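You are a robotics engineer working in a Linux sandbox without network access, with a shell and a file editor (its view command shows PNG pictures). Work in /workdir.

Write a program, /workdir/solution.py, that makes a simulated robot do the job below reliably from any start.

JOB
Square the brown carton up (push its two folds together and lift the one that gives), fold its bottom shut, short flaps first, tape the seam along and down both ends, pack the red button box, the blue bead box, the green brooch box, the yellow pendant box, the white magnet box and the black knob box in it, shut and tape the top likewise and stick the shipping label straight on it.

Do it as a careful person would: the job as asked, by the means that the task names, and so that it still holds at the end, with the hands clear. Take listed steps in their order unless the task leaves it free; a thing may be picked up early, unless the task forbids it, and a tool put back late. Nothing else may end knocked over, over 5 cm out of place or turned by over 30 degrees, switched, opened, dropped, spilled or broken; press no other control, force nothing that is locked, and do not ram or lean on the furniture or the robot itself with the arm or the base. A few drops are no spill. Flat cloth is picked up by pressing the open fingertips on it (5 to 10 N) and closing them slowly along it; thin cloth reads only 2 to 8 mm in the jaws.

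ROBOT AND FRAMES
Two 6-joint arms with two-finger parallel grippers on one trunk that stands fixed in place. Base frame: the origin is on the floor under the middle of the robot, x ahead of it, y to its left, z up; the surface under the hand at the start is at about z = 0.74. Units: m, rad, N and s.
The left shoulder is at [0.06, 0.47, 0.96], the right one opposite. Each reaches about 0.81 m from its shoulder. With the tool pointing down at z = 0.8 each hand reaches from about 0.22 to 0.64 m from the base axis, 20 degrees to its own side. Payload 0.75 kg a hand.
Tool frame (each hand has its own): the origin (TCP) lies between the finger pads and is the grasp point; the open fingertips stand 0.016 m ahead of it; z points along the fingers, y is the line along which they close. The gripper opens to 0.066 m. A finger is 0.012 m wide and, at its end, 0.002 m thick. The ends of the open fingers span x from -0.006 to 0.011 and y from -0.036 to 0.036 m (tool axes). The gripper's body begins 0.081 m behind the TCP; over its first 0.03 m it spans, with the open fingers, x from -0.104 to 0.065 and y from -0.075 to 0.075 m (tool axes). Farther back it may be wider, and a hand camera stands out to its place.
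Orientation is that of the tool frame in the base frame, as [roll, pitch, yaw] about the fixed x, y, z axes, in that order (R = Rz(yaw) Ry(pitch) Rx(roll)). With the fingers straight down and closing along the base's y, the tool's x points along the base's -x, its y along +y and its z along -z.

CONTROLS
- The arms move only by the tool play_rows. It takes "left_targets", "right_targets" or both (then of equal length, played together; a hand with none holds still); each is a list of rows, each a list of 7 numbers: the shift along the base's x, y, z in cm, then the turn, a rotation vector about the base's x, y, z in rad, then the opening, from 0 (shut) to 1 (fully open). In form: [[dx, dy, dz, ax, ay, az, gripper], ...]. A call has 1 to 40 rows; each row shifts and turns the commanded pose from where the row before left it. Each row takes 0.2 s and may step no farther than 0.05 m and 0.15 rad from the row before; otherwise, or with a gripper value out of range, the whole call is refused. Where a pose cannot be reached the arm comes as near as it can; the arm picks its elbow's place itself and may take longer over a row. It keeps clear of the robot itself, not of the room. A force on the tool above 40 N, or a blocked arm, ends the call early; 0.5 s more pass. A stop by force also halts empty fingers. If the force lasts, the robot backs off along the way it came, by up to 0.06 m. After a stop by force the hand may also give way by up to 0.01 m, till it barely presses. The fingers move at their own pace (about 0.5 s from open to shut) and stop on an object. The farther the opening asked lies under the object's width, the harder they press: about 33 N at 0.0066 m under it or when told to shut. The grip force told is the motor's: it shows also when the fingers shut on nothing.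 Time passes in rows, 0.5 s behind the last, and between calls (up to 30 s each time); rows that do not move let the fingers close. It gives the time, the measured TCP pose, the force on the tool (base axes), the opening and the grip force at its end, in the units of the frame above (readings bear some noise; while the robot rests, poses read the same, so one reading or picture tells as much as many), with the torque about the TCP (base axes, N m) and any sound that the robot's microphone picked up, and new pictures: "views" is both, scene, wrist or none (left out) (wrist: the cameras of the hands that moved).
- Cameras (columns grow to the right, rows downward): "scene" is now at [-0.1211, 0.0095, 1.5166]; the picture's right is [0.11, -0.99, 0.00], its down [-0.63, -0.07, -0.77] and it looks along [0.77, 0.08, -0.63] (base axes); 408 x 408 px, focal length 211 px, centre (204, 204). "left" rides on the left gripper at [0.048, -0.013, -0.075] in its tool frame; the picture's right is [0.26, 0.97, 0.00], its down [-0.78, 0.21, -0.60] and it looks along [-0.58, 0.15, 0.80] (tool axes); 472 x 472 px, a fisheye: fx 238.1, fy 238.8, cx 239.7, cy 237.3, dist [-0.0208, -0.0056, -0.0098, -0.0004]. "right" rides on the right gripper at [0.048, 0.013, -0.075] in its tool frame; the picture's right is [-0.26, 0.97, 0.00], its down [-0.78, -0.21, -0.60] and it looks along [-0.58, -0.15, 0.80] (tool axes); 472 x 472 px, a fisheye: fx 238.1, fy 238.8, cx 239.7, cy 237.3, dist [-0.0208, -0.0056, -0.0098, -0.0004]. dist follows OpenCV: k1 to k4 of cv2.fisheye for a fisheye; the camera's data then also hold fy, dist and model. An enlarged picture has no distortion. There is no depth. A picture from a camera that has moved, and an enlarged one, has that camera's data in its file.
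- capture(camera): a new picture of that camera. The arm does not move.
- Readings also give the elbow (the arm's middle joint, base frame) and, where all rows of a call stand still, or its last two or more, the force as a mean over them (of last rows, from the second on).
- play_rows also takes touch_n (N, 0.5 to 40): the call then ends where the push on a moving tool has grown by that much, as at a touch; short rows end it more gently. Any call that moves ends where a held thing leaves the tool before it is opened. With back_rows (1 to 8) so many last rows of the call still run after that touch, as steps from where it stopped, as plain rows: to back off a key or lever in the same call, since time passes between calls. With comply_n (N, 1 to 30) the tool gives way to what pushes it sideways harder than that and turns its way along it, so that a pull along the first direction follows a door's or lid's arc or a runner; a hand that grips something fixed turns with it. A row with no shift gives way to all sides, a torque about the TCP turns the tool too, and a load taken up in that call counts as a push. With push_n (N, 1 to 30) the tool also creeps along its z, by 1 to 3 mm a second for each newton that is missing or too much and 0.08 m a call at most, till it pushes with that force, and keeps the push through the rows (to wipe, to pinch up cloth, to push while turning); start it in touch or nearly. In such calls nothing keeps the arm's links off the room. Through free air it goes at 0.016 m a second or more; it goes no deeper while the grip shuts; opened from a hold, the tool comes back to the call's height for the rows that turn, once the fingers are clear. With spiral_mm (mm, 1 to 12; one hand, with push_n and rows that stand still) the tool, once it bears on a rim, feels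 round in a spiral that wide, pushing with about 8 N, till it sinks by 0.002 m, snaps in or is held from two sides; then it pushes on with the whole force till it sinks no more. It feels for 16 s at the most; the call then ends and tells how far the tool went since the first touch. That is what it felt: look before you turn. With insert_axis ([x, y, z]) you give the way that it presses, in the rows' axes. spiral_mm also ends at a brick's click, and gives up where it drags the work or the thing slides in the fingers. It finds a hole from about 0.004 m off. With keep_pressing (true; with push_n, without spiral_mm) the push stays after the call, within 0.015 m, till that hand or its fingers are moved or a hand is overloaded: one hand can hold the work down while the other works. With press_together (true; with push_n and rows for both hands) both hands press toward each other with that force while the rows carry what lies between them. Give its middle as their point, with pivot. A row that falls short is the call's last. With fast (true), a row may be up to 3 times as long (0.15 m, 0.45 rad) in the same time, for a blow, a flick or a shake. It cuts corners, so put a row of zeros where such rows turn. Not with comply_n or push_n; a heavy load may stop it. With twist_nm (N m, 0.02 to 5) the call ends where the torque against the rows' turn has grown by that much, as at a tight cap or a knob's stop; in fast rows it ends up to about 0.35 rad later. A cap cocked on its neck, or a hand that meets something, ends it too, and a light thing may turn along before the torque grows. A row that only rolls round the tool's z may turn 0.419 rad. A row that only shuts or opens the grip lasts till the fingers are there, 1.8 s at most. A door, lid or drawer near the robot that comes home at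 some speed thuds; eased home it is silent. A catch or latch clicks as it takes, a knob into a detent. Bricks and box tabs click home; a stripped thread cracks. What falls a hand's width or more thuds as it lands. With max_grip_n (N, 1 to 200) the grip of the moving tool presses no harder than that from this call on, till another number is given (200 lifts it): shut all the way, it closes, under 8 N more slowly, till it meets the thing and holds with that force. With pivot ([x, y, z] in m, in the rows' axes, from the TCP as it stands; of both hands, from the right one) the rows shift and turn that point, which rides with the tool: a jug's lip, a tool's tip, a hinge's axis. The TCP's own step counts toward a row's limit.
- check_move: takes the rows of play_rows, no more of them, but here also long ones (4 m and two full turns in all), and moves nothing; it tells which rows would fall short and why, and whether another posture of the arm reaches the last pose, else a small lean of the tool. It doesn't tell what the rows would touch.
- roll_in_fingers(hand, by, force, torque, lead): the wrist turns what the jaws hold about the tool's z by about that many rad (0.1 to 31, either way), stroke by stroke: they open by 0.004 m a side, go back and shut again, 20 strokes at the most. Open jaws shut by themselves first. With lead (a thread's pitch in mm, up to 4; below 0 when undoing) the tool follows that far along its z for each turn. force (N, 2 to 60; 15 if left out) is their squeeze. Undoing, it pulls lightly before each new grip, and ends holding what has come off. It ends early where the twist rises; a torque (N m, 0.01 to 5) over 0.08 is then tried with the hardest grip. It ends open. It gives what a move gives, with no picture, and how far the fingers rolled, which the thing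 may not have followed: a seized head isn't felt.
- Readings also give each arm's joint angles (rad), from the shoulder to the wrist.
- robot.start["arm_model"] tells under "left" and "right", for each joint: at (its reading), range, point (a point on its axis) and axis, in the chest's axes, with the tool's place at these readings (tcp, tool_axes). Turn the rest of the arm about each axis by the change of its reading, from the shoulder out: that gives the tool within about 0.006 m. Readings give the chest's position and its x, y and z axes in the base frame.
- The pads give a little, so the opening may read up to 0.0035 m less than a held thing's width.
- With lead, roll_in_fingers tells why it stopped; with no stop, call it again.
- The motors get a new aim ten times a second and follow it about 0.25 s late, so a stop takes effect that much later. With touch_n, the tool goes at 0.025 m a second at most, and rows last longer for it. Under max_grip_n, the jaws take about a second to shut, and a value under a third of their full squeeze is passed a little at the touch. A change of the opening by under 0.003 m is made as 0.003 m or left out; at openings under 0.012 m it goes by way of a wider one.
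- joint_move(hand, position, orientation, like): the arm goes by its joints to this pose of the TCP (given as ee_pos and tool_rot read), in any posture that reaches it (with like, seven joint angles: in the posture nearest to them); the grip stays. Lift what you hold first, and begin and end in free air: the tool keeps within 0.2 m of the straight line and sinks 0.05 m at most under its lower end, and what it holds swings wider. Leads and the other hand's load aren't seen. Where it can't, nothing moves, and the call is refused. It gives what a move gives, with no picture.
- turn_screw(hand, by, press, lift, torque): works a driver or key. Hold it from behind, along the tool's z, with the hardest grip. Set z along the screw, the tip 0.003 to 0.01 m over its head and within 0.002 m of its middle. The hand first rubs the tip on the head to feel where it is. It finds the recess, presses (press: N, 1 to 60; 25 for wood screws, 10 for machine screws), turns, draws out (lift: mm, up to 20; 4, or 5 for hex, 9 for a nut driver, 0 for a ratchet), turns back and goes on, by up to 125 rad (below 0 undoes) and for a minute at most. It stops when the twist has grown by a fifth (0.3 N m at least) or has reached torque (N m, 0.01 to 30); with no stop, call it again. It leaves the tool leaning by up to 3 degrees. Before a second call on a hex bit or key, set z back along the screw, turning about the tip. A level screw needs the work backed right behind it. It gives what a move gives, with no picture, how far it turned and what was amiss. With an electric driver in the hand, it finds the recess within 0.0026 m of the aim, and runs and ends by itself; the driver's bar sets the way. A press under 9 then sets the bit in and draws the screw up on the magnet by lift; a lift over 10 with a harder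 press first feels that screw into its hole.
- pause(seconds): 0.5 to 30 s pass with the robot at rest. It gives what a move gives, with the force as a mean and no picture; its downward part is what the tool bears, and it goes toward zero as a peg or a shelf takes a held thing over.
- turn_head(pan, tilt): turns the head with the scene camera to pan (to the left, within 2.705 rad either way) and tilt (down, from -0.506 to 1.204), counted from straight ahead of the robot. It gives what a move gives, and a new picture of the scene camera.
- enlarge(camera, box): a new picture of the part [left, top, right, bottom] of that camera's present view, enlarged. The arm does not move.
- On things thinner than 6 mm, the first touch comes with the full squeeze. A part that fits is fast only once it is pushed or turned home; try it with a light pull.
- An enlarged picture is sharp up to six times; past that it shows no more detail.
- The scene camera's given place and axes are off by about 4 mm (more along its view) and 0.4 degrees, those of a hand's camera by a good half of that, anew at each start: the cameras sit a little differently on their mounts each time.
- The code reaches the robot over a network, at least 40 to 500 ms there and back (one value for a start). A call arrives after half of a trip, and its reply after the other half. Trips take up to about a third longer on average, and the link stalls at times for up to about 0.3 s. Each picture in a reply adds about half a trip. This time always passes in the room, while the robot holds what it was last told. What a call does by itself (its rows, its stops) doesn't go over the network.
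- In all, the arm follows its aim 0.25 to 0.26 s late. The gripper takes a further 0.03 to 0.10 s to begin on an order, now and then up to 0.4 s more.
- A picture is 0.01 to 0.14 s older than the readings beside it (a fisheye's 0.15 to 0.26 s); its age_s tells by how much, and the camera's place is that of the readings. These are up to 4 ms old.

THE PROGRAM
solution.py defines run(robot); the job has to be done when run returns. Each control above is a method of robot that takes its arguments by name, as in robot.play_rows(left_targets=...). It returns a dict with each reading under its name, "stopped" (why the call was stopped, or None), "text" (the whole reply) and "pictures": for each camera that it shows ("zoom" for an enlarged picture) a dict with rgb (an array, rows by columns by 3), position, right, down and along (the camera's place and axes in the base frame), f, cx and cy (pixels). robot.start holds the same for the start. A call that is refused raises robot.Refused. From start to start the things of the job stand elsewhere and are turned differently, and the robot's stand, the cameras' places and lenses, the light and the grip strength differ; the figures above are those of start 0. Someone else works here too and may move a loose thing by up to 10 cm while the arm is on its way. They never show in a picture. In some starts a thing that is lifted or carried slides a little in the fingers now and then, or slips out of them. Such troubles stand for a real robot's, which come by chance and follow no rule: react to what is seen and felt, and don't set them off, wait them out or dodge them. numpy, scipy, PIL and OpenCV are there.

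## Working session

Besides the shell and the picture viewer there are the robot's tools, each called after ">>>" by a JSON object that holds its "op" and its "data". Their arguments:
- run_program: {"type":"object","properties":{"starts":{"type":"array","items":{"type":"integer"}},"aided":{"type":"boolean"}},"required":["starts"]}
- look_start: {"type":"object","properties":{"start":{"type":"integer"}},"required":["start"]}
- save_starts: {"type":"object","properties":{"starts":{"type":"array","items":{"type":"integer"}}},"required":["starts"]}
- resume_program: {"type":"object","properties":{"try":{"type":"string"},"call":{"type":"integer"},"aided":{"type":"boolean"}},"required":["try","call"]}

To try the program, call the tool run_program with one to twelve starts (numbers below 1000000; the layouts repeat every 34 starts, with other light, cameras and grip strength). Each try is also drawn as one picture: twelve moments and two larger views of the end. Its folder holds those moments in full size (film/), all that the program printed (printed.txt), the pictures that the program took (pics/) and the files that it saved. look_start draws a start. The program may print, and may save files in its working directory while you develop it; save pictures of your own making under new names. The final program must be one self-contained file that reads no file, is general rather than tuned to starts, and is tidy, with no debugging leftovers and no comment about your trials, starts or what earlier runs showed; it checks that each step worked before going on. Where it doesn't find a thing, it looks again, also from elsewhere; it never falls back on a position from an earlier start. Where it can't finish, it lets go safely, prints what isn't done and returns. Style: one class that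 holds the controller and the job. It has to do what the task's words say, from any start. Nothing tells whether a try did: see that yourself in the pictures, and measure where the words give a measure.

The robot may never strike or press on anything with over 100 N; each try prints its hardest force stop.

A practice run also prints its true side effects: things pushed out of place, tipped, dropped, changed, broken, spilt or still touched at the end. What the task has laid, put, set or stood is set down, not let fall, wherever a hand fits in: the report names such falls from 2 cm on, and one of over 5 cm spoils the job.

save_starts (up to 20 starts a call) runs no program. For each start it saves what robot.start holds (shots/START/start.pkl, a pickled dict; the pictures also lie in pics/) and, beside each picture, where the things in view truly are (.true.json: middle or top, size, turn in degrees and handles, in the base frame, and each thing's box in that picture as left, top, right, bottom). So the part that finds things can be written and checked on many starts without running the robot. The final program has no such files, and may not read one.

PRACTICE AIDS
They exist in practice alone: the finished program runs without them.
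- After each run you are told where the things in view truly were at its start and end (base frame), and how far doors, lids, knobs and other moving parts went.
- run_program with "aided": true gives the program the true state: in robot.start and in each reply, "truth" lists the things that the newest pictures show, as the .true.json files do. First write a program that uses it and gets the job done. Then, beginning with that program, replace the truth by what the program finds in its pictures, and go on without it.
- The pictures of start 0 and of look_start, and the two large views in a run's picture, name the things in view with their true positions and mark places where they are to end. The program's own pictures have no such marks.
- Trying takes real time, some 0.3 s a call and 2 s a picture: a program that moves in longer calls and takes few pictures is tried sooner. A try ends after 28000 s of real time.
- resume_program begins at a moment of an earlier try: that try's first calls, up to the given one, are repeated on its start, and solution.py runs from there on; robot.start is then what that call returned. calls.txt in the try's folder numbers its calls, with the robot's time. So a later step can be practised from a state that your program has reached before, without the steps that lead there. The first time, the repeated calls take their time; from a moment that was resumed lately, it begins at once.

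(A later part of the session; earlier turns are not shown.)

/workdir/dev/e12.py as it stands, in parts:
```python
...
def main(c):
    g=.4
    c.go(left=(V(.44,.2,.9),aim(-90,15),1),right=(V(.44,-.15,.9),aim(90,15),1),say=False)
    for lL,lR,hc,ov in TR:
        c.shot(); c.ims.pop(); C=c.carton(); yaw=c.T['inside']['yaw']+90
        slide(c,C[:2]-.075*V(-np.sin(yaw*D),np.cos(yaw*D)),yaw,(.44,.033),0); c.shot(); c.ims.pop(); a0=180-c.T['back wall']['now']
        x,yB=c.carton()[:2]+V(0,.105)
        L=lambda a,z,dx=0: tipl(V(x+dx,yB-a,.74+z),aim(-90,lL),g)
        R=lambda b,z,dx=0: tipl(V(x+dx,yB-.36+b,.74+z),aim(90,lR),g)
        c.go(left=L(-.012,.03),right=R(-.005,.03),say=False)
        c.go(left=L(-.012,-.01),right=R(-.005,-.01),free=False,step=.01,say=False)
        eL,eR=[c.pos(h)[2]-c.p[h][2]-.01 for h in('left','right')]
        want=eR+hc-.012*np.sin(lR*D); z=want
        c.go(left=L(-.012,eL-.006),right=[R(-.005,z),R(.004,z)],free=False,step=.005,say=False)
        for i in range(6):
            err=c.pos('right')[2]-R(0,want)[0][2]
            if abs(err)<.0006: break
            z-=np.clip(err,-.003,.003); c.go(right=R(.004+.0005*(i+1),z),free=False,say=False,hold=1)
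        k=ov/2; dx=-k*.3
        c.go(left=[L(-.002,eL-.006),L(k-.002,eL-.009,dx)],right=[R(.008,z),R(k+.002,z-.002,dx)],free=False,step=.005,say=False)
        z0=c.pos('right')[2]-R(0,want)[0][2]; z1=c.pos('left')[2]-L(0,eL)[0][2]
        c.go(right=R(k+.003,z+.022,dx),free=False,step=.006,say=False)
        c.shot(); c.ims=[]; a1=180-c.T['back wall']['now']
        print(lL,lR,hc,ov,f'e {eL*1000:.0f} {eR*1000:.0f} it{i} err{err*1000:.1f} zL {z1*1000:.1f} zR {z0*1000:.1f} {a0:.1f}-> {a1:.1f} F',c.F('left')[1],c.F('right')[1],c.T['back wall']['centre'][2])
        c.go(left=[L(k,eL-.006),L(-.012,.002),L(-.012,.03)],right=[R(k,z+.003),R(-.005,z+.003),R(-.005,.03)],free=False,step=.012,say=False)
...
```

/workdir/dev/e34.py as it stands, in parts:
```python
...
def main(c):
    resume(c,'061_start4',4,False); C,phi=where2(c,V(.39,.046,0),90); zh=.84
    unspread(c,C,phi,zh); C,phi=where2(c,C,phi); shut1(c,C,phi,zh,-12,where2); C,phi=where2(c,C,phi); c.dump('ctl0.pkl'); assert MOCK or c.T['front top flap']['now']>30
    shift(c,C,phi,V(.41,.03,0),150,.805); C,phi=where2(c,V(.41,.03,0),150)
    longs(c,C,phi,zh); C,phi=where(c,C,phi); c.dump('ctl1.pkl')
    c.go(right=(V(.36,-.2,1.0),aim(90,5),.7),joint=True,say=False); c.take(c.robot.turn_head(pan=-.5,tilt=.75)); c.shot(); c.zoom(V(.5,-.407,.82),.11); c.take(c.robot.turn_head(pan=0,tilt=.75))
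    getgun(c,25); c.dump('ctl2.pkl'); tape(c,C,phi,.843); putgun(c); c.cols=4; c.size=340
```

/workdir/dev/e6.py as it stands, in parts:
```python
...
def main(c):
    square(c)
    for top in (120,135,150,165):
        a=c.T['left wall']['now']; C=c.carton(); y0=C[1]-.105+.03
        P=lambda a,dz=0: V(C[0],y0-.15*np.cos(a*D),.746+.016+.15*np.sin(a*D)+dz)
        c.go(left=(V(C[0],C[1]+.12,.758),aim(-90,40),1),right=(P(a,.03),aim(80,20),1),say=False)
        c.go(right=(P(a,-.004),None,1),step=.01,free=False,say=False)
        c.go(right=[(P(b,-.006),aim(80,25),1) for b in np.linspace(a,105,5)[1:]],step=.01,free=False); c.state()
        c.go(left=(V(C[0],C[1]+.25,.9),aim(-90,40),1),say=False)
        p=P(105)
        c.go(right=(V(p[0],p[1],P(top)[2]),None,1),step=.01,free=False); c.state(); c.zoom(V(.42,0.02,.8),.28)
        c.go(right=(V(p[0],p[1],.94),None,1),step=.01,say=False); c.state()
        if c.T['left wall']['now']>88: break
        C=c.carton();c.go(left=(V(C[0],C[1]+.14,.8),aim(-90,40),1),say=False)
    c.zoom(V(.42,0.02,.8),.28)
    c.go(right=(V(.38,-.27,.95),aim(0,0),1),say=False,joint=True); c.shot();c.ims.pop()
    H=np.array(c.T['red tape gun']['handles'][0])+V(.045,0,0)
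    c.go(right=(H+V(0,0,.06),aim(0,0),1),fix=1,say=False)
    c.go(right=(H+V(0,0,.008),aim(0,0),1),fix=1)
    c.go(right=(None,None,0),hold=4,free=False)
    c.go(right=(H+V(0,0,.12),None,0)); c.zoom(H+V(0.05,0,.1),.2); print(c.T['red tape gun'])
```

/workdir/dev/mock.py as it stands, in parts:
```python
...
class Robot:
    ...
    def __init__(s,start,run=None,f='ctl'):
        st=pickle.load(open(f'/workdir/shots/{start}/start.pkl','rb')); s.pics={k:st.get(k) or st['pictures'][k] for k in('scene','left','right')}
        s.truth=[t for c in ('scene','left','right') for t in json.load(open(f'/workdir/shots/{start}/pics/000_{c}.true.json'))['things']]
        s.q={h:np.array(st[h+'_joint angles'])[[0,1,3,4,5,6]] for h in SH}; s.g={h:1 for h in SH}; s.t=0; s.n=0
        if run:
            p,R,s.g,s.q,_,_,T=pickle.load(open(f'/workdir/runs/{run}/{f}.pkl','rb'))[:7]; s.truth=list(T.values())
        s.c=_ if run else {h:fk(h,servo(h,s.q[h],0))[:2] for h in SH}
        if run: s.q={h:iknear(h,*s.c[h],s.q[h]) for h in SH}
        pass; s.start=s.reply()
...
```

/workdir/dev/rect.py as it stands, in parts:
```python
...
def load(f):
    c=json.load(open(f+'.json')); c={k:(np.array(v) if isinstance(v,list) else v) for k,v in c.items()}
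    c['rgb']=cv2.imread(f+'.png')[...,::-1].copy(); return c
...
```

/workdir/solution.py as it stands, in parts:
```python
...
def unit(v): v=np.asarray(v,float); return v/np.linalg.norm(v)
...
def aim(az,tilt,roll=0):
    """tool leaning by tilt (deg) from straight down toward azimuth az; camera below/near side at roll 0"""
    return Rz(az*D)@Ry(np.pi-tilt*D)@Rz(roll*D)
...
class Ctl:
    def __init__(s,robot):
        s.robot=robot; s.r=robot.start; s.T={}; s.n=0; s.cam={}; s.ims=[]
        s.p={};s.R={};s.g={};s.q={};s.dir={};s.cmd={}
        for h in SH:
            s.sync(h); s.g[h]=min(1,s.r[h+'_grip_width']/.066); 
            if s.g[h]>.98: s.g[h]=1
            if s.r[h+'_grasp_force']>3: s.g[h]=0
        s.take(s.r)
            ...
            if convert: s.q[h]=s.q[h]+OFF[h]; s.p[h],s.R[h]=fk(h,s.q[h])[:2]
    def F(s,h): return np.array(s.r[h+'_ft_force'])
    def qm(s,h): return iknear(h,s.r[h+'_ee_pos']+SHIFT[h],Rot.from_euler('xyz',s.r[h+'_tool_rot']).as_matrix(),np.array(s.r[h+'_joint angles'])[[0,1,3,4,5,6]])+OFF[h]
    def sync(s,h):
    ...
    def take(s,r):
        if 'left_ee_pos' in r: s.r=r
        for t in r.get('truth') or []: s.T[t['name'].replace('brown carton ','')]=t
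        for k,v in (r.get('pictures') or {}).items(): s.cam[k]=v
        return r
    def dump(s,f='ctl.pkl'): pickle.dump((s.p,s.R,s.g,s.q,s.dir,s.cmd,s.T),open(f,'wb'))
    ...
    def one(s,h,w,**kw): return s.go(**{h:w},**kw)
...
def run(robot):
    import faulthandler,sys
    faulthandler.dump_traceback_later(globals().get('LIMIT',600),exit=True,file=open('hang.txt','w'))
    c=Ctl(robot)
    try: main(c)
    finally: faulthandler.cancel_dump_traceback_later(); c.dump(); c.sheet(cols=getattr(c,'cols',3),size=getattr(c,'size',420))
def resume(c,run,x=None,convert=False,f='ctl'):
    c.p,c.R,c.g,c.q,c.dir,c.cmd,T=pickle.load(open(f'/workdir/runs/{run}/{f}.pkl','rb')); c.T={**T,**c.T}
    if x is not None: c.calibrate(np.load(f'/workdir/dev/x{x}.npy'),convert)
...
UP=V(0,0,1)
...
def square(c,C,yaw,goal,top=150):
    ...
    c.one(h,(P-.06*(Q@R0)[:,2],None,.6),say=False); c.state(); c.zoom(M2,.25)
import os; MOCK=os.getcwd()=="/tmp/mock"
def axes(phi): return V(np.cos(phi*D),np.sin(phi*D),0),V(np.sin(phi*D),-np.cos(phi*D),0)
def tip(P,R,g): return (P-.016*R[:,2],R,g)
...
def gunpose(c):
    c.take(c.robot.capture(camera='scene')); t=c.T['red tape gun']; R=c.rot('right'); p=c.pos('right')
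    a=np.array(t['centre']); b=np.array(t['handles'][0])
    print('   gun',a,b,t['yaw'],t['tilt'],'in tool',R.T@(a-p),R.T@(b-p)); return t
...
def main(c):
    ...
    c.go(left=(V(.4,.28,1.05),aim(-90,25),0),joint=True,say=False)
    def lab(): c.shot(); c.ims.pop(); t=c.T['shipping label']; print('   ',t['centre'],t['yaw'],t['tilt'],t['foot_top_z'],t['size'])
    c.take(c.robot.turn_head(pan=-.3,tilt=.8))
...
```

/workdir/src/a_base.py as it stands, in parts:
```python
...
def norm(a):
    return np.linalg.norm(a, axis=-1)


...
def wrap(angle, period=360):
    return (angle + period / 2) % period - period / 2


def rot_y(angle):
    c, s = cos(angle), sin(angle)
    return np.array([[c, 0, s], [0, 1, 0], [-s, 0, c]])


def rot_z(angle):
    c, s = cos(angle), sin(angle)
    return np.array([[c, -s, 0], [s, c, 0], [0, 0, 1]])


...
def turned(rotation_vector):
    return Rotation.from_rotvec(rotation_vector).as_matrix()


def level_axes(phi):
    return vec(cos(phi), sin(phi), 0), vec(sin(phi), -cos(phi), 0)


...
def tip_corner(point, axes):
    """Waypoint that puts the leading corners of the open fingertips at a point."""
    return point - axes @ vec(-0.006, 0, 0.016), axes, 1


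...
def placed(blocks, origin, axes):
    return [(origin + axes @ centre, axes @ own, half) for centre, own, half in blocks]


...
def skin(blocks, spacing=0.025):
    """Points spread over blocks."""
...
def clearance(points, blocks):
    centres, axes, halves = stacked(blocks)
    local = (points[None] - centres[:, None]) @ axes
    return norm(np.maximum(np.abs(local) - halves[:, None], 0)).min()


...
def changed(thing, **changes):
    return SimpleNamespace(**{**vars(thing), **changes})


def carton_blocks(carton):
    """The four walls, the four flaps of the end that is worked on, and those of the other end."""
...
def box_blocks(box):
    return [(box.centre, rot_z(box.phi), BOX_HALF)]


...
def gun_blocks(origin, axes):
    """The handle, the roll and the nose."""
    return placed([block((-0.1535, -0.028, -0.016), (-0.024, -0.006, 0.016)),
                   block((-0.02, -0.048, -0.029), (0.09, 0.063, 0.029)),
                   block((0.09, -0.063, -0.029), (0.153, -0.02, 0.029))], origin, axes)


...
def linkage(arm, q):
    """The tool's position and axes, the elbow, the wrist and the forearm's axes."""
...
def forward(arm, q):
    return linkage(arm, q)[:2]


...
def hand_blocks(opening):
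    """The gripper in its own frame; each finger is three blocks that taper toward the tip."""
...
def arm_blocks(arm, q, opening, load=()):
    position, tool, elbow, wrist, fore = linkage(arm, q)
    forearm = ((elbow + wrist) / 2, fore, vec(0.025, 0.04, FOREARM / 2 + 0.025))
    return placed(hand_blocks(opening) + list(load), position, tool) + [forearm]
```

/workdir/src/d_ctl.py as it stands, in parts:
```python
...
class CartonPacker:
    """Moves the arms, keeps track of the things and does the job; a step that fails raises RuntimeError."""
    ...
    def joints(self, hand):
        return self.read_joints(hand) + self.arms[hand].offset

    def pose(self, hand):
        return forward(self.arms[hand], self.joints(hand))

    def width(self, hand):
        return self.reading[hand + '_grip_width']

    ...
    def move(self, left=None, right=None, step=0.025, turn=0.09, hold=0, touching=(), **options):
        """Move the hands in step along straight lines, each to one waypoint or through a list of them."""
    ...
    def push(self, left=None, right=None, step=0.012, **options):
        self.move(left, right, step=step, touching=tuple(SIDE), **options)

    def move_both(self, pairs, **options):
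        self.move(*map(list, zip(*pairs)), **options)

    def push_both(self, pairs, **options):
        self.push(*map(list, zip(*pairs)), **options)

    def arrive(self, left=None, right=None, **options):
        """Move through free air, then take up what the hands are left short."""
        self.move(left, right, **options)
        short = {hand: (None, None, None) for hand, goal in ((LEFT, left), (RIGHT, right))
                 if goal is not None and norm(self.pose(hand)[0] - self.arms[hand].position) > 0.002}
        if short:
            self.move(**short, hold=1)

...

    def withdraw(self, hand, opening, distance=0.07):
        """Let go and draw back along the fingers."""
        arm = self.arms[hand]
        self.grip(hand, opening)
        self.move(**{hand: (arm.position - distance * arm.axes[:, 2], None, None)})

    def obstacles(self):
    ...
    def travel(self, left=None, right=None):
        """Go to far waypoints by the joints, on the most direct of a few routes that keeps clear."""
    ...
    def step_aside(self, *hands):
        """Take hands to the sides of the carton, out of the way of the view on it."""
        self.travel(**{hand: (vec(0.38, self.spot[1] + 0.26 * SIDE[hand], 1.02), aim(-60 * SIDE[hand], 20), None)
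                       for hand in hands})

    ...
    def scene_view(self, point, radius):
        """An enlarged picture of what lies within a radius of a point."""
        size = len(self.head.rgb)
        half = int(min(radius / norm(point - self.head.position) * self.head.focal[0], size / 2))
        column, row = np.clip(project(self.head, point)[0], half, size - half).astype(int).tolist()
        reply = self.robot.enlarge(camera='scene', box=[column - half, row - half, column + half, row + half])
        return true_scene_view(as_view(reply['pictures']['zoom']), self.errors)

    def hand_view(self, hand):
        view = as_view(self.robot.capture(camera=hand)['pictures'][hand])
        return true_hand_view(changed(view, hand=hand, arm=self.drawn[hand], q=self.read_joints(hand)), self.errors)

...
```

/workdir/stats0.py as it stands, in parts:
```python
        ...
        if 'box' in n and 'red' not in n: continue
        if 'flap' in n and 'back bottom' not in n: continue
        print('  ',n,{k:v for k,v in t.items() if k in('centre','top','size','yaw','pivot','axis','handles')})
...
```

```bash
cd /workdir && cat > src/f_job.py <<'E'
    # ------------------------------------------------------------ squaring the carton up

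    def approach_carton(self, waypoints):
        """Travel to waypoints(), which go by the carton's place, again if it is moved meanwhile."""
        for _ in range(3):
            self.travel(*waypoints())
            before = self.carton
            self.find_carton()
            if norm(self.carton.centre - before.centre) < 0.012 and abs(self.carton.phi - before.phi) < 6:
                return
        raise RuntimeError('the carton does not stay put')

    def slide_flat(self, goal):
        """Drag the flat carton under the fingertips till it lies square to the robot at a goal."""
        def fingers(t, height):
            phi = self.carton.phi + t * (90 - self.carton.phi)
            middle = self.carton.centre + t * (goal - self.carton.centre) + (TABLE + height) * UP
            return [tip_corner(middle + 0.11 * s * level_axes(phi)[0], aim(phi + 90 + 90 * s, 20)) for s in (1, -1)]

        self.approach_carton(lambda: fingers(0, 0.08))
        self.arrive(*fingers(0, 0.04))
        self.push_both([fingers(t, 0.004) for t in np.linspace(0, 1, 5)], step=0.008)
        self.move(*fingers(1, 0.08))
        self.find_carton(centre=goal, phi=90, slack=0.04)

    def on_folds(self, theta, squeeze, start, goal, lift=0.0):
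        """Waypoints that hold the two folds with the carton opened to an angle.

        It rocks on its lower edge so that the push stays level, and slides from a start to a goal."""
        t = np.clip((theta - 15) / 60, 0, 1)
        phi = start.phi + t * (90 - start.phi)
        u = level_axes(phi)[0]
        edge = ((1 - t) * (start.centre + WIDTH / 2 * cos(start.theta) * u) + t * goal - LENGTH / 2 * u
                + (TABLE + CARD + lift) * UP)
        rock = max(0, theta - 60) / 2
        left = edge + LENGTH * (cos(rock) * u + sin(rock) * UP) - (1 - t) * CARD * UP
        right = edge + WIDTH * (sin(theta - rock) * UP - cos(theta - rock) * u)
        inward, lean = squeeze / 2 * unit(right - left), 15 + min(theta, 90) / 3
        return (tip_corner(left + inward, aim(phi + 180, min(lean, 25 + rock))),
                tip_corner(right - inward, aim(phi, lean)))

    def crack_open(self, goal, aim_off):
        """Push the folds together and lift the right one; tells whether the carton gave."""
        def fingers(squeeze, lift=0.0):
            left, right = self.on_folds(self.carton.theta, squeeze, self.carton, goal, lift)
            return left, (right[0] + aim_off * UP, *right[1:])

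        self.approach_carton(lambda: fingers(-0.03, 0.07))
        start = self.carton
        self.arrive(*fingers(-0.03, 0.012))
        for squeeze in (-0.026, -0.014, -0.008, -0.003):
            self.move(*fingers(squeeze), step=0.006, touching=(LEFT,))
        self.push(*fingers(0.014), step=0.004)
        for more, squeeze in ((8, 0.026), (18, 0.032), (28, 0.034), (36, 0.034)):
            self.push(*self.on_folds(start.theta + more, squeeze, start, goal), step=0.008)
            corners = [position + axes @ vec(-0.006, 0, 0.016) for position, axes in map(self.pose, SIDE)]
            span = norm(corners[0] - corners[1])
            if span < LENGTH + WIDTH - 0.012:
                theta = np.degrees(np.arccos((span ** 2 - LENGTH ** 2 - WIDTH ** 2) / (2 * LENGTH * WIDTH)))
                self.find_carton(centre=sum(corners) / 2 * vec(1, 1, 0), theta=theta, slack=0.04, theta_slack=90)
                if self.carton.theta > 20:
                    return True
                break
        else:
            self.push(*fingers(0.01))
        self.move_both([fingers(-0.03, 0.02), fingers(-0.03, 0.07)])
        return False

    def overbend(self, start, goal):
        """Bend the creases well past square, so that the carton springs back to about square."""
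        onward = [(theta, 0.022) for theta in np.linspace(max(45, self.carton.theta), 133, 8)]
        self.push_both([self.on_folds(*stage, start, goal) for stage in onward])
        self.reading = self.robot.pause(seconds=15)
        self.push_both([self.on_folds(theta, 0.012, start, goal) for theta in (120, 105, 90)])
        self.move_both([self.on_folds(90, -0.08, start, goal, 0.015), self.on_folds(90, -0.1, start, goal, 0.08)])
        self.carton = changed(self.carton, centre=goal, phi=90, theta=75)

    def square_up(self):
        between = (min(box.centre[1] for box in self.boxes.values()) + self.gun.centre[1]) / 2 + 0.006
        self.spot = vec(0.40, np.clip(0.03, between - 0.04, between + 0.07), 0)
        flat_place, goal = vec(0.445, between, 0), vec(0.445, between - 0.02, 0)
        aims = [0.0, 0.0015, -0.0015, 0.003, -0.003] * 2
        for _ in range(14):
            start = self.carton
            if start.theta > 62:
                return
            if start.theta < 10 and (norm(start.centre - flat_place) > 0.015 or abs(start.phi - 90) > 5):
                self.slide_flat(flat_place)
            elif aims:
                if self.crack_open(goal, aims.pop(0)):
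                    self.overbend(start, goal)
                self.step_aside(LEFT, RIGHT)
                self.find_carton(slack=0.04, theta_slack=90)
        raise RuntimeError('the carton does not open')

    def stand_up(self):
        """Stand the carton bottom up by its upper flap, which the right hand keeps hold of."""
        def flap_grip(back=0.0, lift=0.0):
            centre, axes, _ = carton_blocks(self.carton)[4 + FAR_FLAP]
            tool = rot_z(self.carton.phi - 90) @ rot_y(-90) @ aim(90, 30)
            return centre + axes @ vec(-0.04, 0.016, 0) - back * tool[:, 2] + lift * UP, tool, 0.6

        self.approach_carton(lambda: (None, flap_grip(0.07, 0.03)))
        self.arrive(right=flap_grip(0.05))
        self.arrive(right=flap_grip())
        self.pinch_card(RIGHT)
        carton, (grip, tool, _) = self.carton, flap_grip()
        lever = grip - carton.centre - (TABLE + CARD + WIDTH / 2 * sin(carton.theta)) * UP

        def raised(t, lift):
            swing = rot_y(90 * t) @ rot_z(t * (90 - carton.phi))
            height = TABLE + WIDTH / 2 * cos(90 * t) + (FLAP + HEIGHT / 2) * sin(90 * t) + lift
            return carton.centre + t * (self.spot - carton.centre) + height * UP + swing @ lever, swing @ tool, 0

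        self.move(right=[raised(t, 0.025 * min(1, 3 * t)) for t in np.arange(1, 7) / 6], step=0.015)
        self.push(right=raised(1, 0.002), step=0.008)
        self.find_carton(stance=INVERTED, centre=self.spot, phi=90, slack=0.03, theta_slack=12)

    # ------------------------------------------------------------ shutting an end

    def pinch_card(self, hand):
        self.grip(hand, 0)
        if not 0.001 < self.width(hand) < 0.012:
            raise RuntimeError(f'the {hand} hand missed the flap')

    def on_flap(self, flap, angle, radius, off, aside=0.0):
        """The point at a radius from a flap's hinge and `off` its outer face, were it folded in by an angle."""
        u, v = level_axes(self.carton.phi)
        out, along = ((-v, u), (u, v), (v, u), (-u, v))[flap]
        hinge = (self.carton.centre + ((LENGTH if flap % 2 else WIDTH) - CARD) / 2 * out
                 + (RIM[self.carton.stance] - flap % 2 * CARD) * UP)
        return (hinge + aside * along + radius * (cos(angle) * UP - sin(angle) * out)
                + (CARD + off) * (cos(angle) * out + sin(angle) * UP))

    def crease_left_flap(self):
        """With the far flap held, bend the left flap far in; that also pushes the carton square."""
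        u, v = level_axes(self.carton.phi)
        skew = max(0, WIDTH * cos(self.carton.theta))
        far_wall = carton_blocks(self.carton)[FAR_FLAP][0] * vec(1, 1, 0)
        self.carton = changed(self.carton, centre=far_wall - (WIDTH + CARD) / 2 * v, theta=90)

        def fingers(angle, radius=0.05, off=0.0):
            tool = aim(self.carton.phi + 180, np.interp(angle, (60, 120), (45, 30)))
            return tip(self.on_flap(LEFT_FLAP, angle, radius, off, 0.005), tool, 1)

        self.travel(left=fingers(0, 0.12, 0.035 + skew))
        self.arrive(left=fingers(0, 0.055, 0.025 + skew))
        self.push(left=[fingers(angle) for angle in np.linspace(0, 128, 10)])
        self.move(left=[fingers(angle, 0.055, 0.01) for angle in (105, 75, 45)] + [fingers(10, 0.12, 0.03)])
        self.find_carton(flaps=[self.carton.flaps[NEAR_FLAP], 60, 0, 0], theta_slack=10, flap_slack=25)
        if self.carton.flaps[LEFT_FLAP] < 40:
            raise RuntimeError('the left flap does not fold')

    def fold_flaps(self):
        """With the far flap held, fold the short flaps down and lay the far flap over them.

        The left hand grips the near flap so deep that its inner finger holds the left flap down,
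        and leans it over both short flaps while the right hand goes from the right to the far flap."""
        self.crease_left_flap()
        phi, rest = self.carton.phi, min(0, self.carton.flaps[NEAR_FLAP])
        u, v = level_axes(phi)
        hinge = self.on_flap(NEAR_FLAP, 0, 0, -CARD)
        grip, tool, _ = tip(hinge + 0.066 * u - 0.002 * v, aim(phi + 180, 45), 0)
        edge = grip + FLAP * (cos(rest) * UP + sin(rest) * v)
        self.arrive(left=(edge + 0.035 * UP + 0.03 * u, tool, 0.6))
        self.push(left=[(edge - 0.018 * UP + 0.02 * u, None, 0.6), (grip + 0.05 * UP + 0.015 * u, None, 0.5),
                        (grip + 0.025 * UP, None, 0.45), (grip, None, 0.45)])
        self.pinch_card(LEFT)
        self.withdraw(RIGHT, 0.6)

        def near(angle):
            swing = turned(np.radians(angle) * u)
            return hinge + swing @ (grip - hinge), swing @ tool, 0

        def right(angle, radius, off=0.0):
            return tip(self.on_flap(RIGHT_FLAP, angle, radius, off + 0.003, 0.015), aim(phi, 45), 0.4)

        def far(angle, radius, off=0.0):
            flare = FLAP * sin(max(0, -angle))
            return tip(self.on_flap(FAR_FLAP, max(0, angle), radius, off + flare + 0.004, -0.03), aim(phi, 45), 0)

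        self.travel(right=right(0, 0.12, 0.04))
        self.arrive(right=right(0, 0.055, 0.025))
        self.push(right=[right(angle, 0.055 - angle / 7000) for angle in range(0, 106, 15)])
        self.push(left=[near(angle) for angle in (10, 20, 30, 40, 50)])
        self.move(right=[right(60, 0.05, 0.02), right(20, 0.09, 0.04)], step=0.015)
        behind = far(rest, 0.055, 0.022)
        self.arrive(right=[(behind[0] + lift * UP - back * u, *behind[1:])
                           for lift, back in ((0.065, 0.09), (0.045, 0.03), (0, 0))])
        self.push(right=[far(angle, 0.055 - max(angle, 0) / 9000) for angle in np.linspace(rest, 100, 10)])
        self.move(right=[far(angle, 0.05, 0.005) for angle in (75, 45, 25)] + [far(15, 0.1, 0.03)])
        self.push(left=[near(angle) for angle in (40, 30, 20)])
        self.grip(LEFT, 0.4)
        self.move(left=(near(20)[0] + turned(np.radians(20) * u) @ (0.1 * UP + 0.04 * u), None, None))
        self.carton = changed(self.carton, flaps=[20, 85, 40, 85])
        self.step_aside(LEFT, RIGHT)
        self.find_carton(flap_slack=50)
        if self.carton.flaps[FAR_FLAP] < 25:
            raise RuntimeError('the far flap does not stay over the short flaps')

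    def shift_carton(self, phi):
        """Slide the standing carton to the working spot and turn it, held by two opposite corners."""
        def fingers(t, off, lift=0.0):
            carton = self.carton
            heading = carton.phi + t * (phi - carton.phi)
            u, v = level_axes(heading)
            middle = carton.centre + t * (self.spot - carton.centre) + (RIM[carton.stance] - 0.032 + lift) * UP
            corner = LENGTH / 2 * u + WIDTH / 2 * v + (off - 0.033) * unit(u + v)
            return [tip(middle + s * corner, aim(heading + 45 + 90 * s, 25), 1) for s in (1, -1)]

        for _ in range(3):
            if norm(self.carton.centre - self.spot) < 0.015 and abs(self.carton.phi - phi) < 5:
                return
            self.approach_carton(lambda: fingers(0, 0.055, 0.11))
            self.arrive(*fingers(0, 0.03))
            self.push_both([fingers(t, -0.004) for t in np.linspace(0, 1, 8)])
            self.move_both([fingers(1, 0.035), fingers(1, 0.055, 0.11)])
            self.carton = changed(self.carton, centre=self.spot, phi=phi)
            self.step_aside(LEFT, RIGHT)
            self.find_carton()
        raise RuntimeError('the carton does not go to its place')

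    def crease_long_flaps(self):
        def fingers(angle, radius, off=0.0):
            phi = self.carton.phi
            return (tip(self.on_flap(FAR_FLAP, angle, radius, off, 0.005), aim(phi + 135, 47), 0),
                    tip(self.on_flap(NEAR_FLAP, angle, radius, off, -0.005), aim(phi - 55, 45), 0))

        self.approach_carton(lambda: fingers(10, 0.11, 0.04))
        self.arrive(*fingers(10, 0.055, 0.02))
        self.push_both([fingers(angle, 0.055 - angle / 6400) for angle in range(15, 91, 15)]
                       + [fingers(90, 0.041, -0.008)], hold=10)
        self.move_both([fingers(75, 0.045), fingers(55, 0.05), fingers(35, 0.06, 0.02), fingers(20, 0.09, 0.05)],
                       step=0.015)
        self.carton = changed(self.carton, flaps=[47, 87, 47, 87])
        self.step_aside(LEFT, RIGHT)
        self.find_carton(flap_slack=35)
        if min(self.carton.flaps[NEAR_FLAP], self.carton.flaps[FAR_FLAP]) < 36:
            raise RuntimeError('the long flaps do not fold')

    # ------------------------------------------------------------ taping

    def holding_gun(self, origin, axes):
        """Waypoint that puts the held gun at a place."""
        tool = axes @ self.held_gun.axes.T
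        return origin - tool @ self.held_gun.origin, tool, 0

    def fetch_gun(self):
        def handle(back):
            tool = aim(self.gun.phi, 25, 180)
            return self.gun.centre + rot_z(self.gun.phi) @ GUN_GRIP - back * tool[:, 2], tool, 0.7

        self.approach(RIGHT, lambda: handle(0.09), self.find_gun)
        self.arrive(right=handle(0.05))
        self.arrive(right=handle(0), step=0.012)
        self.grip(RIGHT, 0)
        if abs(self.width(RIGHT) - 0.022) > 0.004:
            raise RuntimeError('the hand missed the handle of the tape gun')
        position, tool = self.pose(RIGHT)
        self.note_held_gun(SimpleNamespace(origin=(self.gun.centre - position) @ tool,
                                           axes=tool.T @ rot_z(self.gun.phi)))
        self.move(right=(position + 0.09 * UP, None, None), step=0.035)
        self.travel(right=self.gun_swing()[0])
        self.travel(right=self.gun_swing()[1])

    def gun_swing(self):
        """Waypoints on which the gun turns between lying level and hanging nose down."""
        y = min(self.gun.centre[1], self.spot[1] - 0.25)
        return (vec(0.46, y, 1.0), aim(45, 45, -80), 0), (vec(0.48, y + 0.05, 1.12), aim(55, 65), 0)

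    def note_held_gun(self, held):
        arm, self.held_gun = self.arms[RIGHT], held
        arm.laden, arm.load = bool(held), gun_blocks(held.origin, held.axes) if held else []

    def return_gun(self):
        def home(lift):
            return self.holding_gun(self.gun.centre + lift * UP, rot_z(self.gun.phi) @ rot_y(-3))

        for waypoint in (*self.gun_swing()[::-1], home(0.08)):
            self.travel(right=waypoint)
        self.push(right=home(0.002))
        self.note_held_gun(None)
        self.withdraw(RIGHT, 0.7, 0.1)

    def roller_at(self, along, height, tilt, aside=0.0):
        """Waypoint that puts the gun's roller over the seam, with the nose down and tilted back."""
        u, v = level_axes(self.carton.phi)
        nose = -cos(tilt) * UP - sin(tilt) * u
        axes = np.c_[nose, np.cross(-v, nose), -v]
        return self.holding_gun(self.on_top(along, aside, height) - axes @ GUN_ROLLER, axes)

    def roller_place(self):
        """Where the roller is: along the seam, beside it and over the carton's top."""
        position, tool = self.pose(RIGHT)
        roller = position + tool @ (self.held_gun.origin + self.held_gun.axes @ GUN_ROLLER)
        return (roller - self.on_top(0, 0, 0)) @ np.c_[(*level_axes(self.carton.phi), UP)]

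    def on_top(self, along, aside, height):
        u, v = level_axes(self.carton.phi)
        return self.carton.centre + along * u + aside * v + (RIM[self.carton.stance] + 0.003 + height) * UP

    def hold_top(self, along, aside, heading, lean):
        tool = aim(self.carton.phi + heading, lean)
        self.travel(left=tip(self.on_top(along, aside, 0.08), tool, 1))
        self.arrive(left=tip(self.on_top(along, aside, 0.06), tool, 1))
        self.push(left=tip(self.on_top(along, aside, -0.011), tool, 1), step=0.008)

    def let_go_of_top(self):
        self.move(left=[(self.arms[LEFT].position + 0.05 * UP, None, None),
                        tip(self.on_top(0.02, 0.15, 0.09), aim(self.carton.phi + 120, 35), 1)])

    def lay_tape(self):
        """Roll one strip up the far end, along the seam and down the near end, and tear it off."""
        def roll(*places):
            self.heard = ''
            self.push(right=[self.roller_at(*place) for place in places], step=0.006, turn=0.06)
            return 'rip' in self.heard

        self.approach_carton(lambda: (None, self.roller_at(-0.15, 0.03, -8, -0.07)))
        self.find_held_gun()
        self.hold_top(0.07, 0, 180, 30)
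        self.carton = changed(self.carton, flaps=[90] * 4)
        self.arrive(right=self.roller_at(-0.138, -0.045, -8))
        roll((-0.088, -0.045, -8))
        started = roll((-0.088, -0.004, -8), (-0.09, 0.022, -8))
        self.move(right=self.roller_at(-0.097, 0.018, -8))
        roll((-0.097, -0.018, -10, -0.005), (-0.01, -0.018, -12, -0.005))
        self.let_go_of_top()
        roll((0.05, -0.018, -12, -0.005), (0.096, -0.018, -5, -0.005))
        self.move(right=[self.roller_at(0.098, 0.018, -5)] + [self.roller_at(0.105, 0.018, t) for t in (15, 35, 55)])
        self.find_held_gun()
        self.find_carton()
        self.hold_top(-0.02, 0.01, 120, 35)
        self.arrive(right=[self.roller_at(0.128, 0.015, 55), self.roller_at(0.128, -0.016, 55)], step=0.008)
        roll((0.1, -0.02, 55), (0.088, -0.026, 55))
        ended = roll((0.088, -0.05, 55)) and self.roller_place()[2] < -0.028
        self.move(right=[self.roller_at(*place) for place in ((0.125, -0.045, 55), (0.16, -0.02, 50), (0.17, 0.04, 30),
                                                              (0.05, 0.1, 0, -0.14))], step=0.015)
        self.let_go_of_top()
        self.travel(right=self.gun_swing()[1])
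        self.find_carton(flap_slack=45)
        if not (started and ended and self.tape_is_on()):
            raise RuntimeError('the tape does not cover the seam and both ends')

    # ------------------------------------------------------------ turning the carton over

    def roll_over(self, depth, height, hold_at, overhang):
        """Lift the carton by its end walls and tip it a quarter turn toward the robot, onto the spot.

        Depth and height include the open flaps, which put its middle `overhang` behind that of the walls."""
        def fingers(angle, off, lift=0.0):
            t = min(1, angle / 70)
            facing = rot_z((self.carton.phi - 90) * (1 - t))
            start = self.carton.centre + overhang * level_axes(self.carton.phi)[1]
            behind = t * (depth * cos(max(angle, 70)) + height * (1 - sin(max(angle, 70)))) / 2
            middle = (start + t * (self.spot - start)
                      + vec(behind, 0, TABLE + (depth * sin(angle) + height * cos(angle)) / 2 + lift))
            return [tip(middle + facing @ rot_y(-angle) @ vec(hold_at[0], s * (0.11 + off), hold_at[1]),
                        facing @ rot_y(45 - min(angle, 57)) @ aim(-90 * s, 35, -90 * s), 0) for s in (1, -1)]

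        self.approach_carton(lambda: fingers(0, 0.05, 0.04))
        self.arrive(*fingers(0, 0.02))
        self.push(*fingers(0, -0.008), step=0.008, hold=1)
        self.push_both([fingers(angle, -0.008, 0.015) for angle in (0, 15, 30, 45, 60)])
        self.push_both([fingers(70, -0.008, 0.003), fingers(80, -0.008), fingers(90, -0.008, -0.003)], step=0.008)
        self.move_both([fingers(90, 0.025), fingers(90, 0.06, 0.06)])

    def lay_on_side(self):
        self.shift_carton(90)
        self.roll_over(WIDTH, HEIGHT + FLAP + CARD, (0.03, 0.026), 0)
        self.find_carton(stance=LYING, centre=self.spot - vec(FLAP / 2, 0, 0), phi=90, slack=0.04)

    def set_upright(self):
        self.roll_over(HEIGHT + FLAP + CARD, WIDTH, (-0.002, 0.022), FLAP / 2)
        self.find_carton(stance=UPRIGHT, centre=self.spot, phi=90, flaps=[0] * 4, slack=0.04)

    # ------------------------------------------------------------ packing

    def spread_flaps(self):
        """Bend the long flaps outward to make room for the hand."""
        def fingers(angle, radius, off=0.0):
            return [tip(self.on_flap(flap, -angle, radius, -2 * CARD - off), aim(self.carton.phi + heading, 30), 0)
                    for flap, heading in ((FAR_FLAP, 180), (NEAR_FLAP, 0))]

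        self.shift_carton(90)
        self.approach_carton(lambda: fingers(0, 0.12, 0.018))
        self.arrive(*fingers(0, 0.055, 0.018))
        self.push_both([fingers(angle, 0.055 - angle / 9000) for angle in np.linspace(0, 85, 7)])
        self.move_both([fingers(60, 0.05), fingers(34, 0.05, 0.005), fingers(20, 0.05, 0.02), fingers(0, 0.12, 0.018)])
        self.carton = changed(self.carton, flaps=[-33, 0, -33, 0])
        self.step_aside(LEFT, RIGHT)
        self.find_carton(flap_slack=35)
        if max(self.carton.flaps[NEAR_FLAP], self.carton.flaps[FAR_FLAP]) > -20:
            raise RuntimeError('the long flaps do not stay spread')

    def pick_box(self, name, heading):
        """Grip a box with the fingers leaning as near a heading as its neighbours allow, and lift it."""
        def over(lift):
            box = self.boxes[name]
            others = [part for part in self.obstacles() if part[0] is not box.centre]
            grips = [(box.centre + 0.011 * UP, aim(heading + wrap(box.phi - heading, 90) + quarter, 20))
                     for quarter in (0, -90, 90)]
            rooms = [min(0.006, clearance(skin(placed(hand_blocks(1), *grip)), others)) for grip in grips]
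            position, tool = grips[int(np.argmax(rooms))]
            return position + lift * UP, tool, 1

        self.approach(LEFT, lambda: over(0.07), lambda hand=None: self.find_box(name, hand))
        self.arrive(left=over(0.035))
        self.move(left=over(0), step=0.012)
        self.grip(LEFT, 0, force=15)
        self.check_box_held(name)
        position, tool = self.pose(LEFT)
        self.arms[LEFT].load = placed(box_blocks(self.boxes.pop(name)), -position @ tool, tool.T)
        self.move(left=(position + 0.12 * UP, None, None))
        self.check_box_held(name)

    def check_box_held(self, name):
        if abs(self.width(LEFT) - 0.051) > 0.005:
            raise RuntimeError(f'the {name} is not in the hand')

    def pack_box(self, name):
        """Set a box on the carton's floor; in the end places it leans so that the hand clears the short flap."""
        index = BOXES.index(name)
        column, row = (1, -1, 0)[index % 3], 1 if index < 3 else -1

        def slot(rise, high=False):
            u, v = level_axes(self.carton.phi)
            leaning = turned(np.radians(22 * column) * v)
            heading = self.carton.phi - 180 + 90 * row
            place = (self.carton.centre + 0.056 * column * u + (0.036 - 0.003 * (rise > 0)) * row * v
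                     + (TABLE + 0.038 + 0.0077 * abs(column)) * UP)
            if high:
                return place + rise * UP - 0.028 * column * u, leaning @ aim(heading, 12.5 + 7.5 * row), None
            return place + rise * leaning @ UP, leaning @ aim(heading, 20), None

        self.pick_box(name, 45 * row - 45)
        self.approach_carton(lambda: (slot(0.175, high=True), None))
        self.arrive(left=slot(0.08))
        self.push(left=slot(0))
        self.check_box_held(name)
        short = self.pose(LEFT)[0][2] - slot(0)[0][2]
        self.grip(LEFT, 0.88)
        self.arms[LEFT].load = []
        self.move(left=[slot(0.06), slot(0.175, high=True)], step=0.02)
        if short > 0.02:
            raise RuntimeError(f"the {name} did not reach the carton's floor")

    def straighten_flaps(self):
        """Bring both long flaps upright; the right hand keeps hold of the far one."""
        def fingers(spread, height, opening):
            u, v = level_axes(self.carton.phi)
            return [(self.carton.centre + s * (0.015 + height / 2) * u + (RIM[self.carton.stance] + height) * UP
                     - s * (WIDTH / 2 - 0.052 * spread * sin(self.carton.flaps[flap])) * v,
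                     aim(self.carton.phi + 90 + 90 * s, 30), opening) for s, flap in ((1, NEAR_FLAP), (-1, FAR_FLAP))]

        self.approach_carton(lambda: fingers(1, 0.13, 0.85))
        self.arrive(*fingers(1, 0.1, 0.85))
        self.push_both([fingers(1, 0.053, 0.85), fingers(0.55, 0.051, 0.4), fingers(0, 0.05, 0)], step=0.01)
        self.pinch_card(RIGHT)
        self.grip(LEFT, 0.7)
        self.move(left=fingers(0.2, 0.13, 0.7)[0])
        self.find_carton(flaps=[-13, 0, 0, 0], flap_slack=15)

    # ------------------------------------------------------------ labelling

    def stick_label(self):
        """Pinch the label by a free corner, lay it lengthwise on the top, far end first, and dab it on."""
        def corner(centre, phi, back=0.0, opening=0.0):
            tool = aim(phi + 60, 78, 90)
            return centre + rot_z(phi) @ vec(-0.052, -0.03, 0) - back * tool[:, 2], tool, opening

        def over_carton(along, height):
            return corner(self.on_top(along, -0.026, height), self.carton.phi - 180)

        def dab(along, aside, height):
            return tip(self.on_top(along, aside - 0.026, height), aim(self.carton.phi + 120, 30), 0)

        self.shift_carton(TAPING_HEADING)
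        self.approach(RIGHT, lambda: corner(self.label.centre + 0.01 * UP, self.label.phi, 0.07, 0.3), self.find_label)
        centre, phi = self.label.centre, self.label.phi
        self.arrive(right=corner(centre, phi, 0.04, 0.3))
        self.arrive(right=corner(centre, phi, 0, 0.3), step=0.01)
        self.grip(RIGHT, 0)
        self.move(right=[corner(centre + rot_z(phi) @ pull, phi) for pull in (vec(-0.04, 0, 0.012), vec(-0.07, 0, 0.07))],
                  step=0.01)
        self.move(right=corner(centre + vec(-0.04, 0, 0.17), phi))
        self.approach_carton(lambda: (None, over_carton(-0.01, 0.13)))
        self.arrive(right=over_carton(-0.01, 0.07))
        self.move(right=[over_carton(-0.008, 0.04), over_carton(0, 0.008)], step=0.006)
        self.travel(left=dab(-0.02, 0, 0.05))
        self.push(left=dab(-0.02, 0, -0.008), step=0.008)
        self.withdraw(RIGHT, 0.2, 0.08)
        self.step_aside(RIGHT)
        self.move(left=dab(-0.02, 0, 0.02))
        for along, aside in ((0.015, 0), (0.042, 0.022), (0.042, -0.022), (-0.042, -0.022), (-0.042, 0.022)):
            self.push(left=[dab(along, aside, height) for height in (0.02, -0.008, -0.008, 0.02)], step=0.01)
        self.step_aside(LEFT)
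        self.check_label()

    # ------------------------------------------------------------ the job

    def attempt(self, action, *arguments, tries=3):
        for tries_left in reversed(range(tries)):
            try:
                return action(*arguments)
            except RuntimeError:
                if not tries_left:
                    raise
                self.recover()

    def shut_end(self):
        self.shift_carton(TAPING_HEADING)
        self.crease_long_flaps()

    def steps(self):
        """Each part of the job with its actions."""
        taping = [self.fetch_gun, self.lay_tape, self.return_gun]
        return [('find the things', [self.calibrate, self.survey]),
                ('square the carton up', [self.square_up]),
                ('fold the bottom shut', [self.stand_up, self.fold_flaps, self.shut_end]),
                ('tape the bottom', taping),
                ('turn the carton over', [self.lay_on_side, self.set_upright, self.spread_flaps]),
                *[(f'pack the {name}', [lambda name=name: self.pack_box(name)]) for name in BOXES],
                ('fold the top shut', [self.straighten_flaps, self.fold_flaps, self.shut_end]),
                ('tape the top', taping),
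                ('stick the label on', [self.stick_label])]

E
cat > src/z_tail.py <<'E'
TAPING_HEADING = 155
E
cat > dev/wrap.py <<'E'


# ================================================================ dev wrapper
import os, pickle, sys, time, faulthandler, traceback
np.set_printoptions(precision=3, suppress=True, linewidth=160)
MOCK = os.getcwd().startswith('/tmp/mock')
def mm(a): return np.round(np.asarray(a) * 1000).astype(int)
def caller():
    f = sys._getframe(2); skip = ('play', 'move', 'push', 'move_both', 'push_both', 'arrive', 'travel', 'grip', 'withdraw', 'roll', '<lambda>', 'approach_carton', 'approach', 'find_carton', 'note')
    first = f.f_code.co_name
    while f.f_code.co_name in skip: first = f.f_code.co_name; f = f.f_back
    return f'{f.f_code.co_name}:{f.f_lineno}/{first}'


class Dev(CartonPacker):
    def __init__(s, robot):
        s.T = {}; s.data = []; s.ims = []; s.log = open('log.txt', 'w'); s.stance = LYING
        class Spy:
            Refused = robot.Refused; start = robot.start
            def __getattr__(_, n):
                def call(**k):
                    r = getattr(robot, n)(**k)
                    for t in r.get('truth') or []:
                        if r.get('pictures'): s.T[t['name'].replace('brown carton ', '')] = {**t, 't': s.reading['time_s']}
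                    return r
                return call
        super().__init__(Spy())

    def say(s, *a, loud=False):
        line = f"t{s.reading['time_s']:.0f} " + ' '.join(map(str, a)); print(line, file=s.log, flush=True)
        if loud: print(line)

    def play(s, paths, touching=(), **k):
        goal = {h: forward(s.arms[h], p[-1][0]) for h, p in paths.items()}
        try: super().play(paths, touching, **k)
        finally:
            r = s.reading; o = [caller()]
            for h in paths:
                p, R = s.pose(h); o.append(f"{h[0]}{mm(p)} e{mm(p - goal[h][0])} F{np.round(r[h + '_ft_force']).astype(int)}" + (f" w{s.width(h) * 1000:.1f}" if s.arms[h].opening < .99 else ''))
            if s.held_gun and RIGHT in paths and s.carton.stance != LYING: o.append(f'roller{mm(s.roller_place())} q5 {s.joints(RIGHT)[4]:.2f}')
            o += [l[:70] for l in r['text'].split('\n') if 'heard' in l]
            s.say(*o)
            if r['stopped']: s.say('STOP', o[0], r['stopped'][:150], loud=True)

    def true_carton(s, c):
        if MOCK or 'brown carton' not in s.T: return c
        T = s.T; t = T['brown carton']; z = t['centre'][2]
        newest = max((T[n] for n in ('left wall', 'back wall', 'right wall') if n in T), key=lambda x: x['t'])
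        theta = 180 - newest['now'] if 'back' in newest['name'] else newest['now']
        stance = LYING if t['tilt'] < 60 else INVERTED if z > .83 else UPRIGHT
        phi = c.phi + wrap(t['yaw'] - c.phi, 180); u, v = level_axes(phi); F = vec(*t['centre'][:2], 0)
        centre = F - .075 * cos(theta) * u + {LYING: 0, INVERTED: 1, UPRIGHT: -1}[stance] * (.002 + .075 * sin(theta)) * v
        names = ('back top', 'left top', 'front top', 'right top') if stance == UPRIGHT else ('front bottom', 'left bottom', 'back bottom', 'right bottom')
        return SimpleNamespace(stance=stance, centre=centre, phi=phi, theta=180 - theta if stance == UPRIGHT else theta, flaps=[T.get(n + ' flap', {'now': 0})['now'] for n in names], tilt=t['tilt'], age=s.reading['time_s'] - t['t'])

    def true_thing(s, name, period):
        t = s.T[name]; return SimpleNamespace(centre=np.array(t['centre']), phi=wrap(t['yaw'] + (90 if 'label' in name else 0), period), tilt=t['tilt'])

    def true_held(s):
        t = s.T['red tape gun']; p, R = s.pose(RIGHT); a = (np.array(t['centre']) - p) @ R; d = a - (np.array(t['handles'][0]) - p) @ R
        beta = np.degrees(np.arctan2(d[2], d[0])); return SimpleNamespace(origin=a, axes=rot_y(-beta) @ np.diag([1., -1, -1]), beta=beta, twist=np.degrees(np.arcsin(d[1] / norm(d))) + 10.25)

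    def note(s, kind, views, prior, truth, **more):
        if MOCK: return
        body = {h: arm_blocks(a, s.joints(h), s.width(h) / .066, a.load) for h, a in s.arms.items()}
        s.data.append(dict(kind=kind, tag=caller(), t=s.reading['time_s'], prior=prior, truth=truth, body=body, poses={h: s.pose(h) for h in SIDE}, boxes=dict(s.boxes), carton=s.carton,
                           views=[changed(v, rgb=cv2.imencode('.jpg', v.rgb, [cv2.IMWRITE_JPEG_QUALITY, 98, cv2.IMWRITE_JPEG_SAMPLING_FACTOR, cv2.IMWRITE_JPEG_SAMPLING_FACTOR_444])[1]) for v in views], **more))

    @staticmethod
    def show(c): return f"{c.stance[:3]} {mm(c.centre[:2])} phi{c.phi:.0f} th{c.theta:.0f} f{np.round(c.flaps).astype(int)}" + (f' tilt{c.tilt} age{c.age:.0f}' if hasattr(c, 'tilt') else '')

    def state(s): return {k: v for k, v in vars(s).items() if k not in ('robot', 'reading', 'data', 'ims', 'log')}


class Aided(Dev):
    def find_carton(s, slack=0.02, theta_slack=0, flap_slack=0, **expected):
        prior = changed(s.carton, **expected); v = s.scene_view(prior.centre + .82 * UP, .25); s.carton = s.true_carton(prior)
        s.note('carton', [v], prior, s.carton, slack=(slack, theta_slack, flap_slack)); s.say('  LOOK', caller(), s.show(s.carton), 'off', mm(s.carton.centre - prior.centre)[:2])
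        if s.carton.stance != prior.stance: raise RuntimeError('stance ' + s.show(s.carton))

    def survey(s):
        vs = [s.scene_view(vec(0.46, y, TABLE), 0.2) for y in (0.5, .3, -0.25, -0.45)]
        s.boxes = {n: s.true_thing(n, 90) for n in BOXES}; s.label = s.true_thing('shipping label', 180)
        if 'red tape gun' not in s.T: s.hand_view(RIGHT)
        s.gun = s.true_thing('red tape gun', 360) if 'red tape gun' in s.T else changed(s.label, centre=s.label.centre + rot_z(s.label.phi) @ vec(.004, .146, -.046))
        s.note('survey', vs, None, dict(s.boxes, gun=s.gun, label=s.label))
        s.carton = SimpleNamespace(stance=LYING, centre=vec(.44, .02, 0), phi=90, theta=2, flaps=[0] * 4)
        if MOCK: s.carton = s.robot.start['carton']
        s.find_carton(slack=.15)

    def approach(s, hand, waypoint, find):
        for _ in range(3):
            before = waypoint(); s.travel(**{hand: before}); find(hand)
            if norm(waypoint()[0] - before[0]) < 0.012: return
            s.say('MOVED', caller(), mm(waypoint()[0] - before[0]), loud=True)

    def thing(s, name, prior, period, hand):
        vs = [s.scene_view(prior.centre, .18)] + ([s.hand_view(hand)] if hand else []); t = s.true_thing(name, period) if name in s.T else prior
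        s.note(name, vs, prior, t); s.say('  LOOK', name, mm(t.centre), f'{t.phi:.0f}', 'off', mm(t.centre - prior.centre)); return t
    def find_box(s, name, hand=None): s.boxes[name] = s.thing(name, s.boxes[name], 90, hand)
    def find_gun(s, hand=None): s.gun = s.thing('red tape gun', s.gun, 360, hand)
    def find_label(s, hand=None): s.label = s.thing('shipping label', s.label, 180, hand)
    def find_held_gun(s):
        if MOCK: return
        p, R = s.pose(RIGHT); vs = [s.scene_view(p + R @ s.held_gun.origin, .19), s.hand_view(RIGHT)]; t = s.true_held()
        s.note('held', vs, s.held_gun, t); s.say('  HELD', mm(t.origin), f'beta {t.beta:.1f} twist {t.twist:.1f} was', mm(s.held_gun.origin)); s.note_held_gun(t)
    def tape_is_on(s):
        s.note('tape', [s.scene_view(s.on_top(0, 0, -.02), .16)], s.carton, s.carton); return MOCK or min(s.carton.flaps[::2]) > 85
    def check_label(s):
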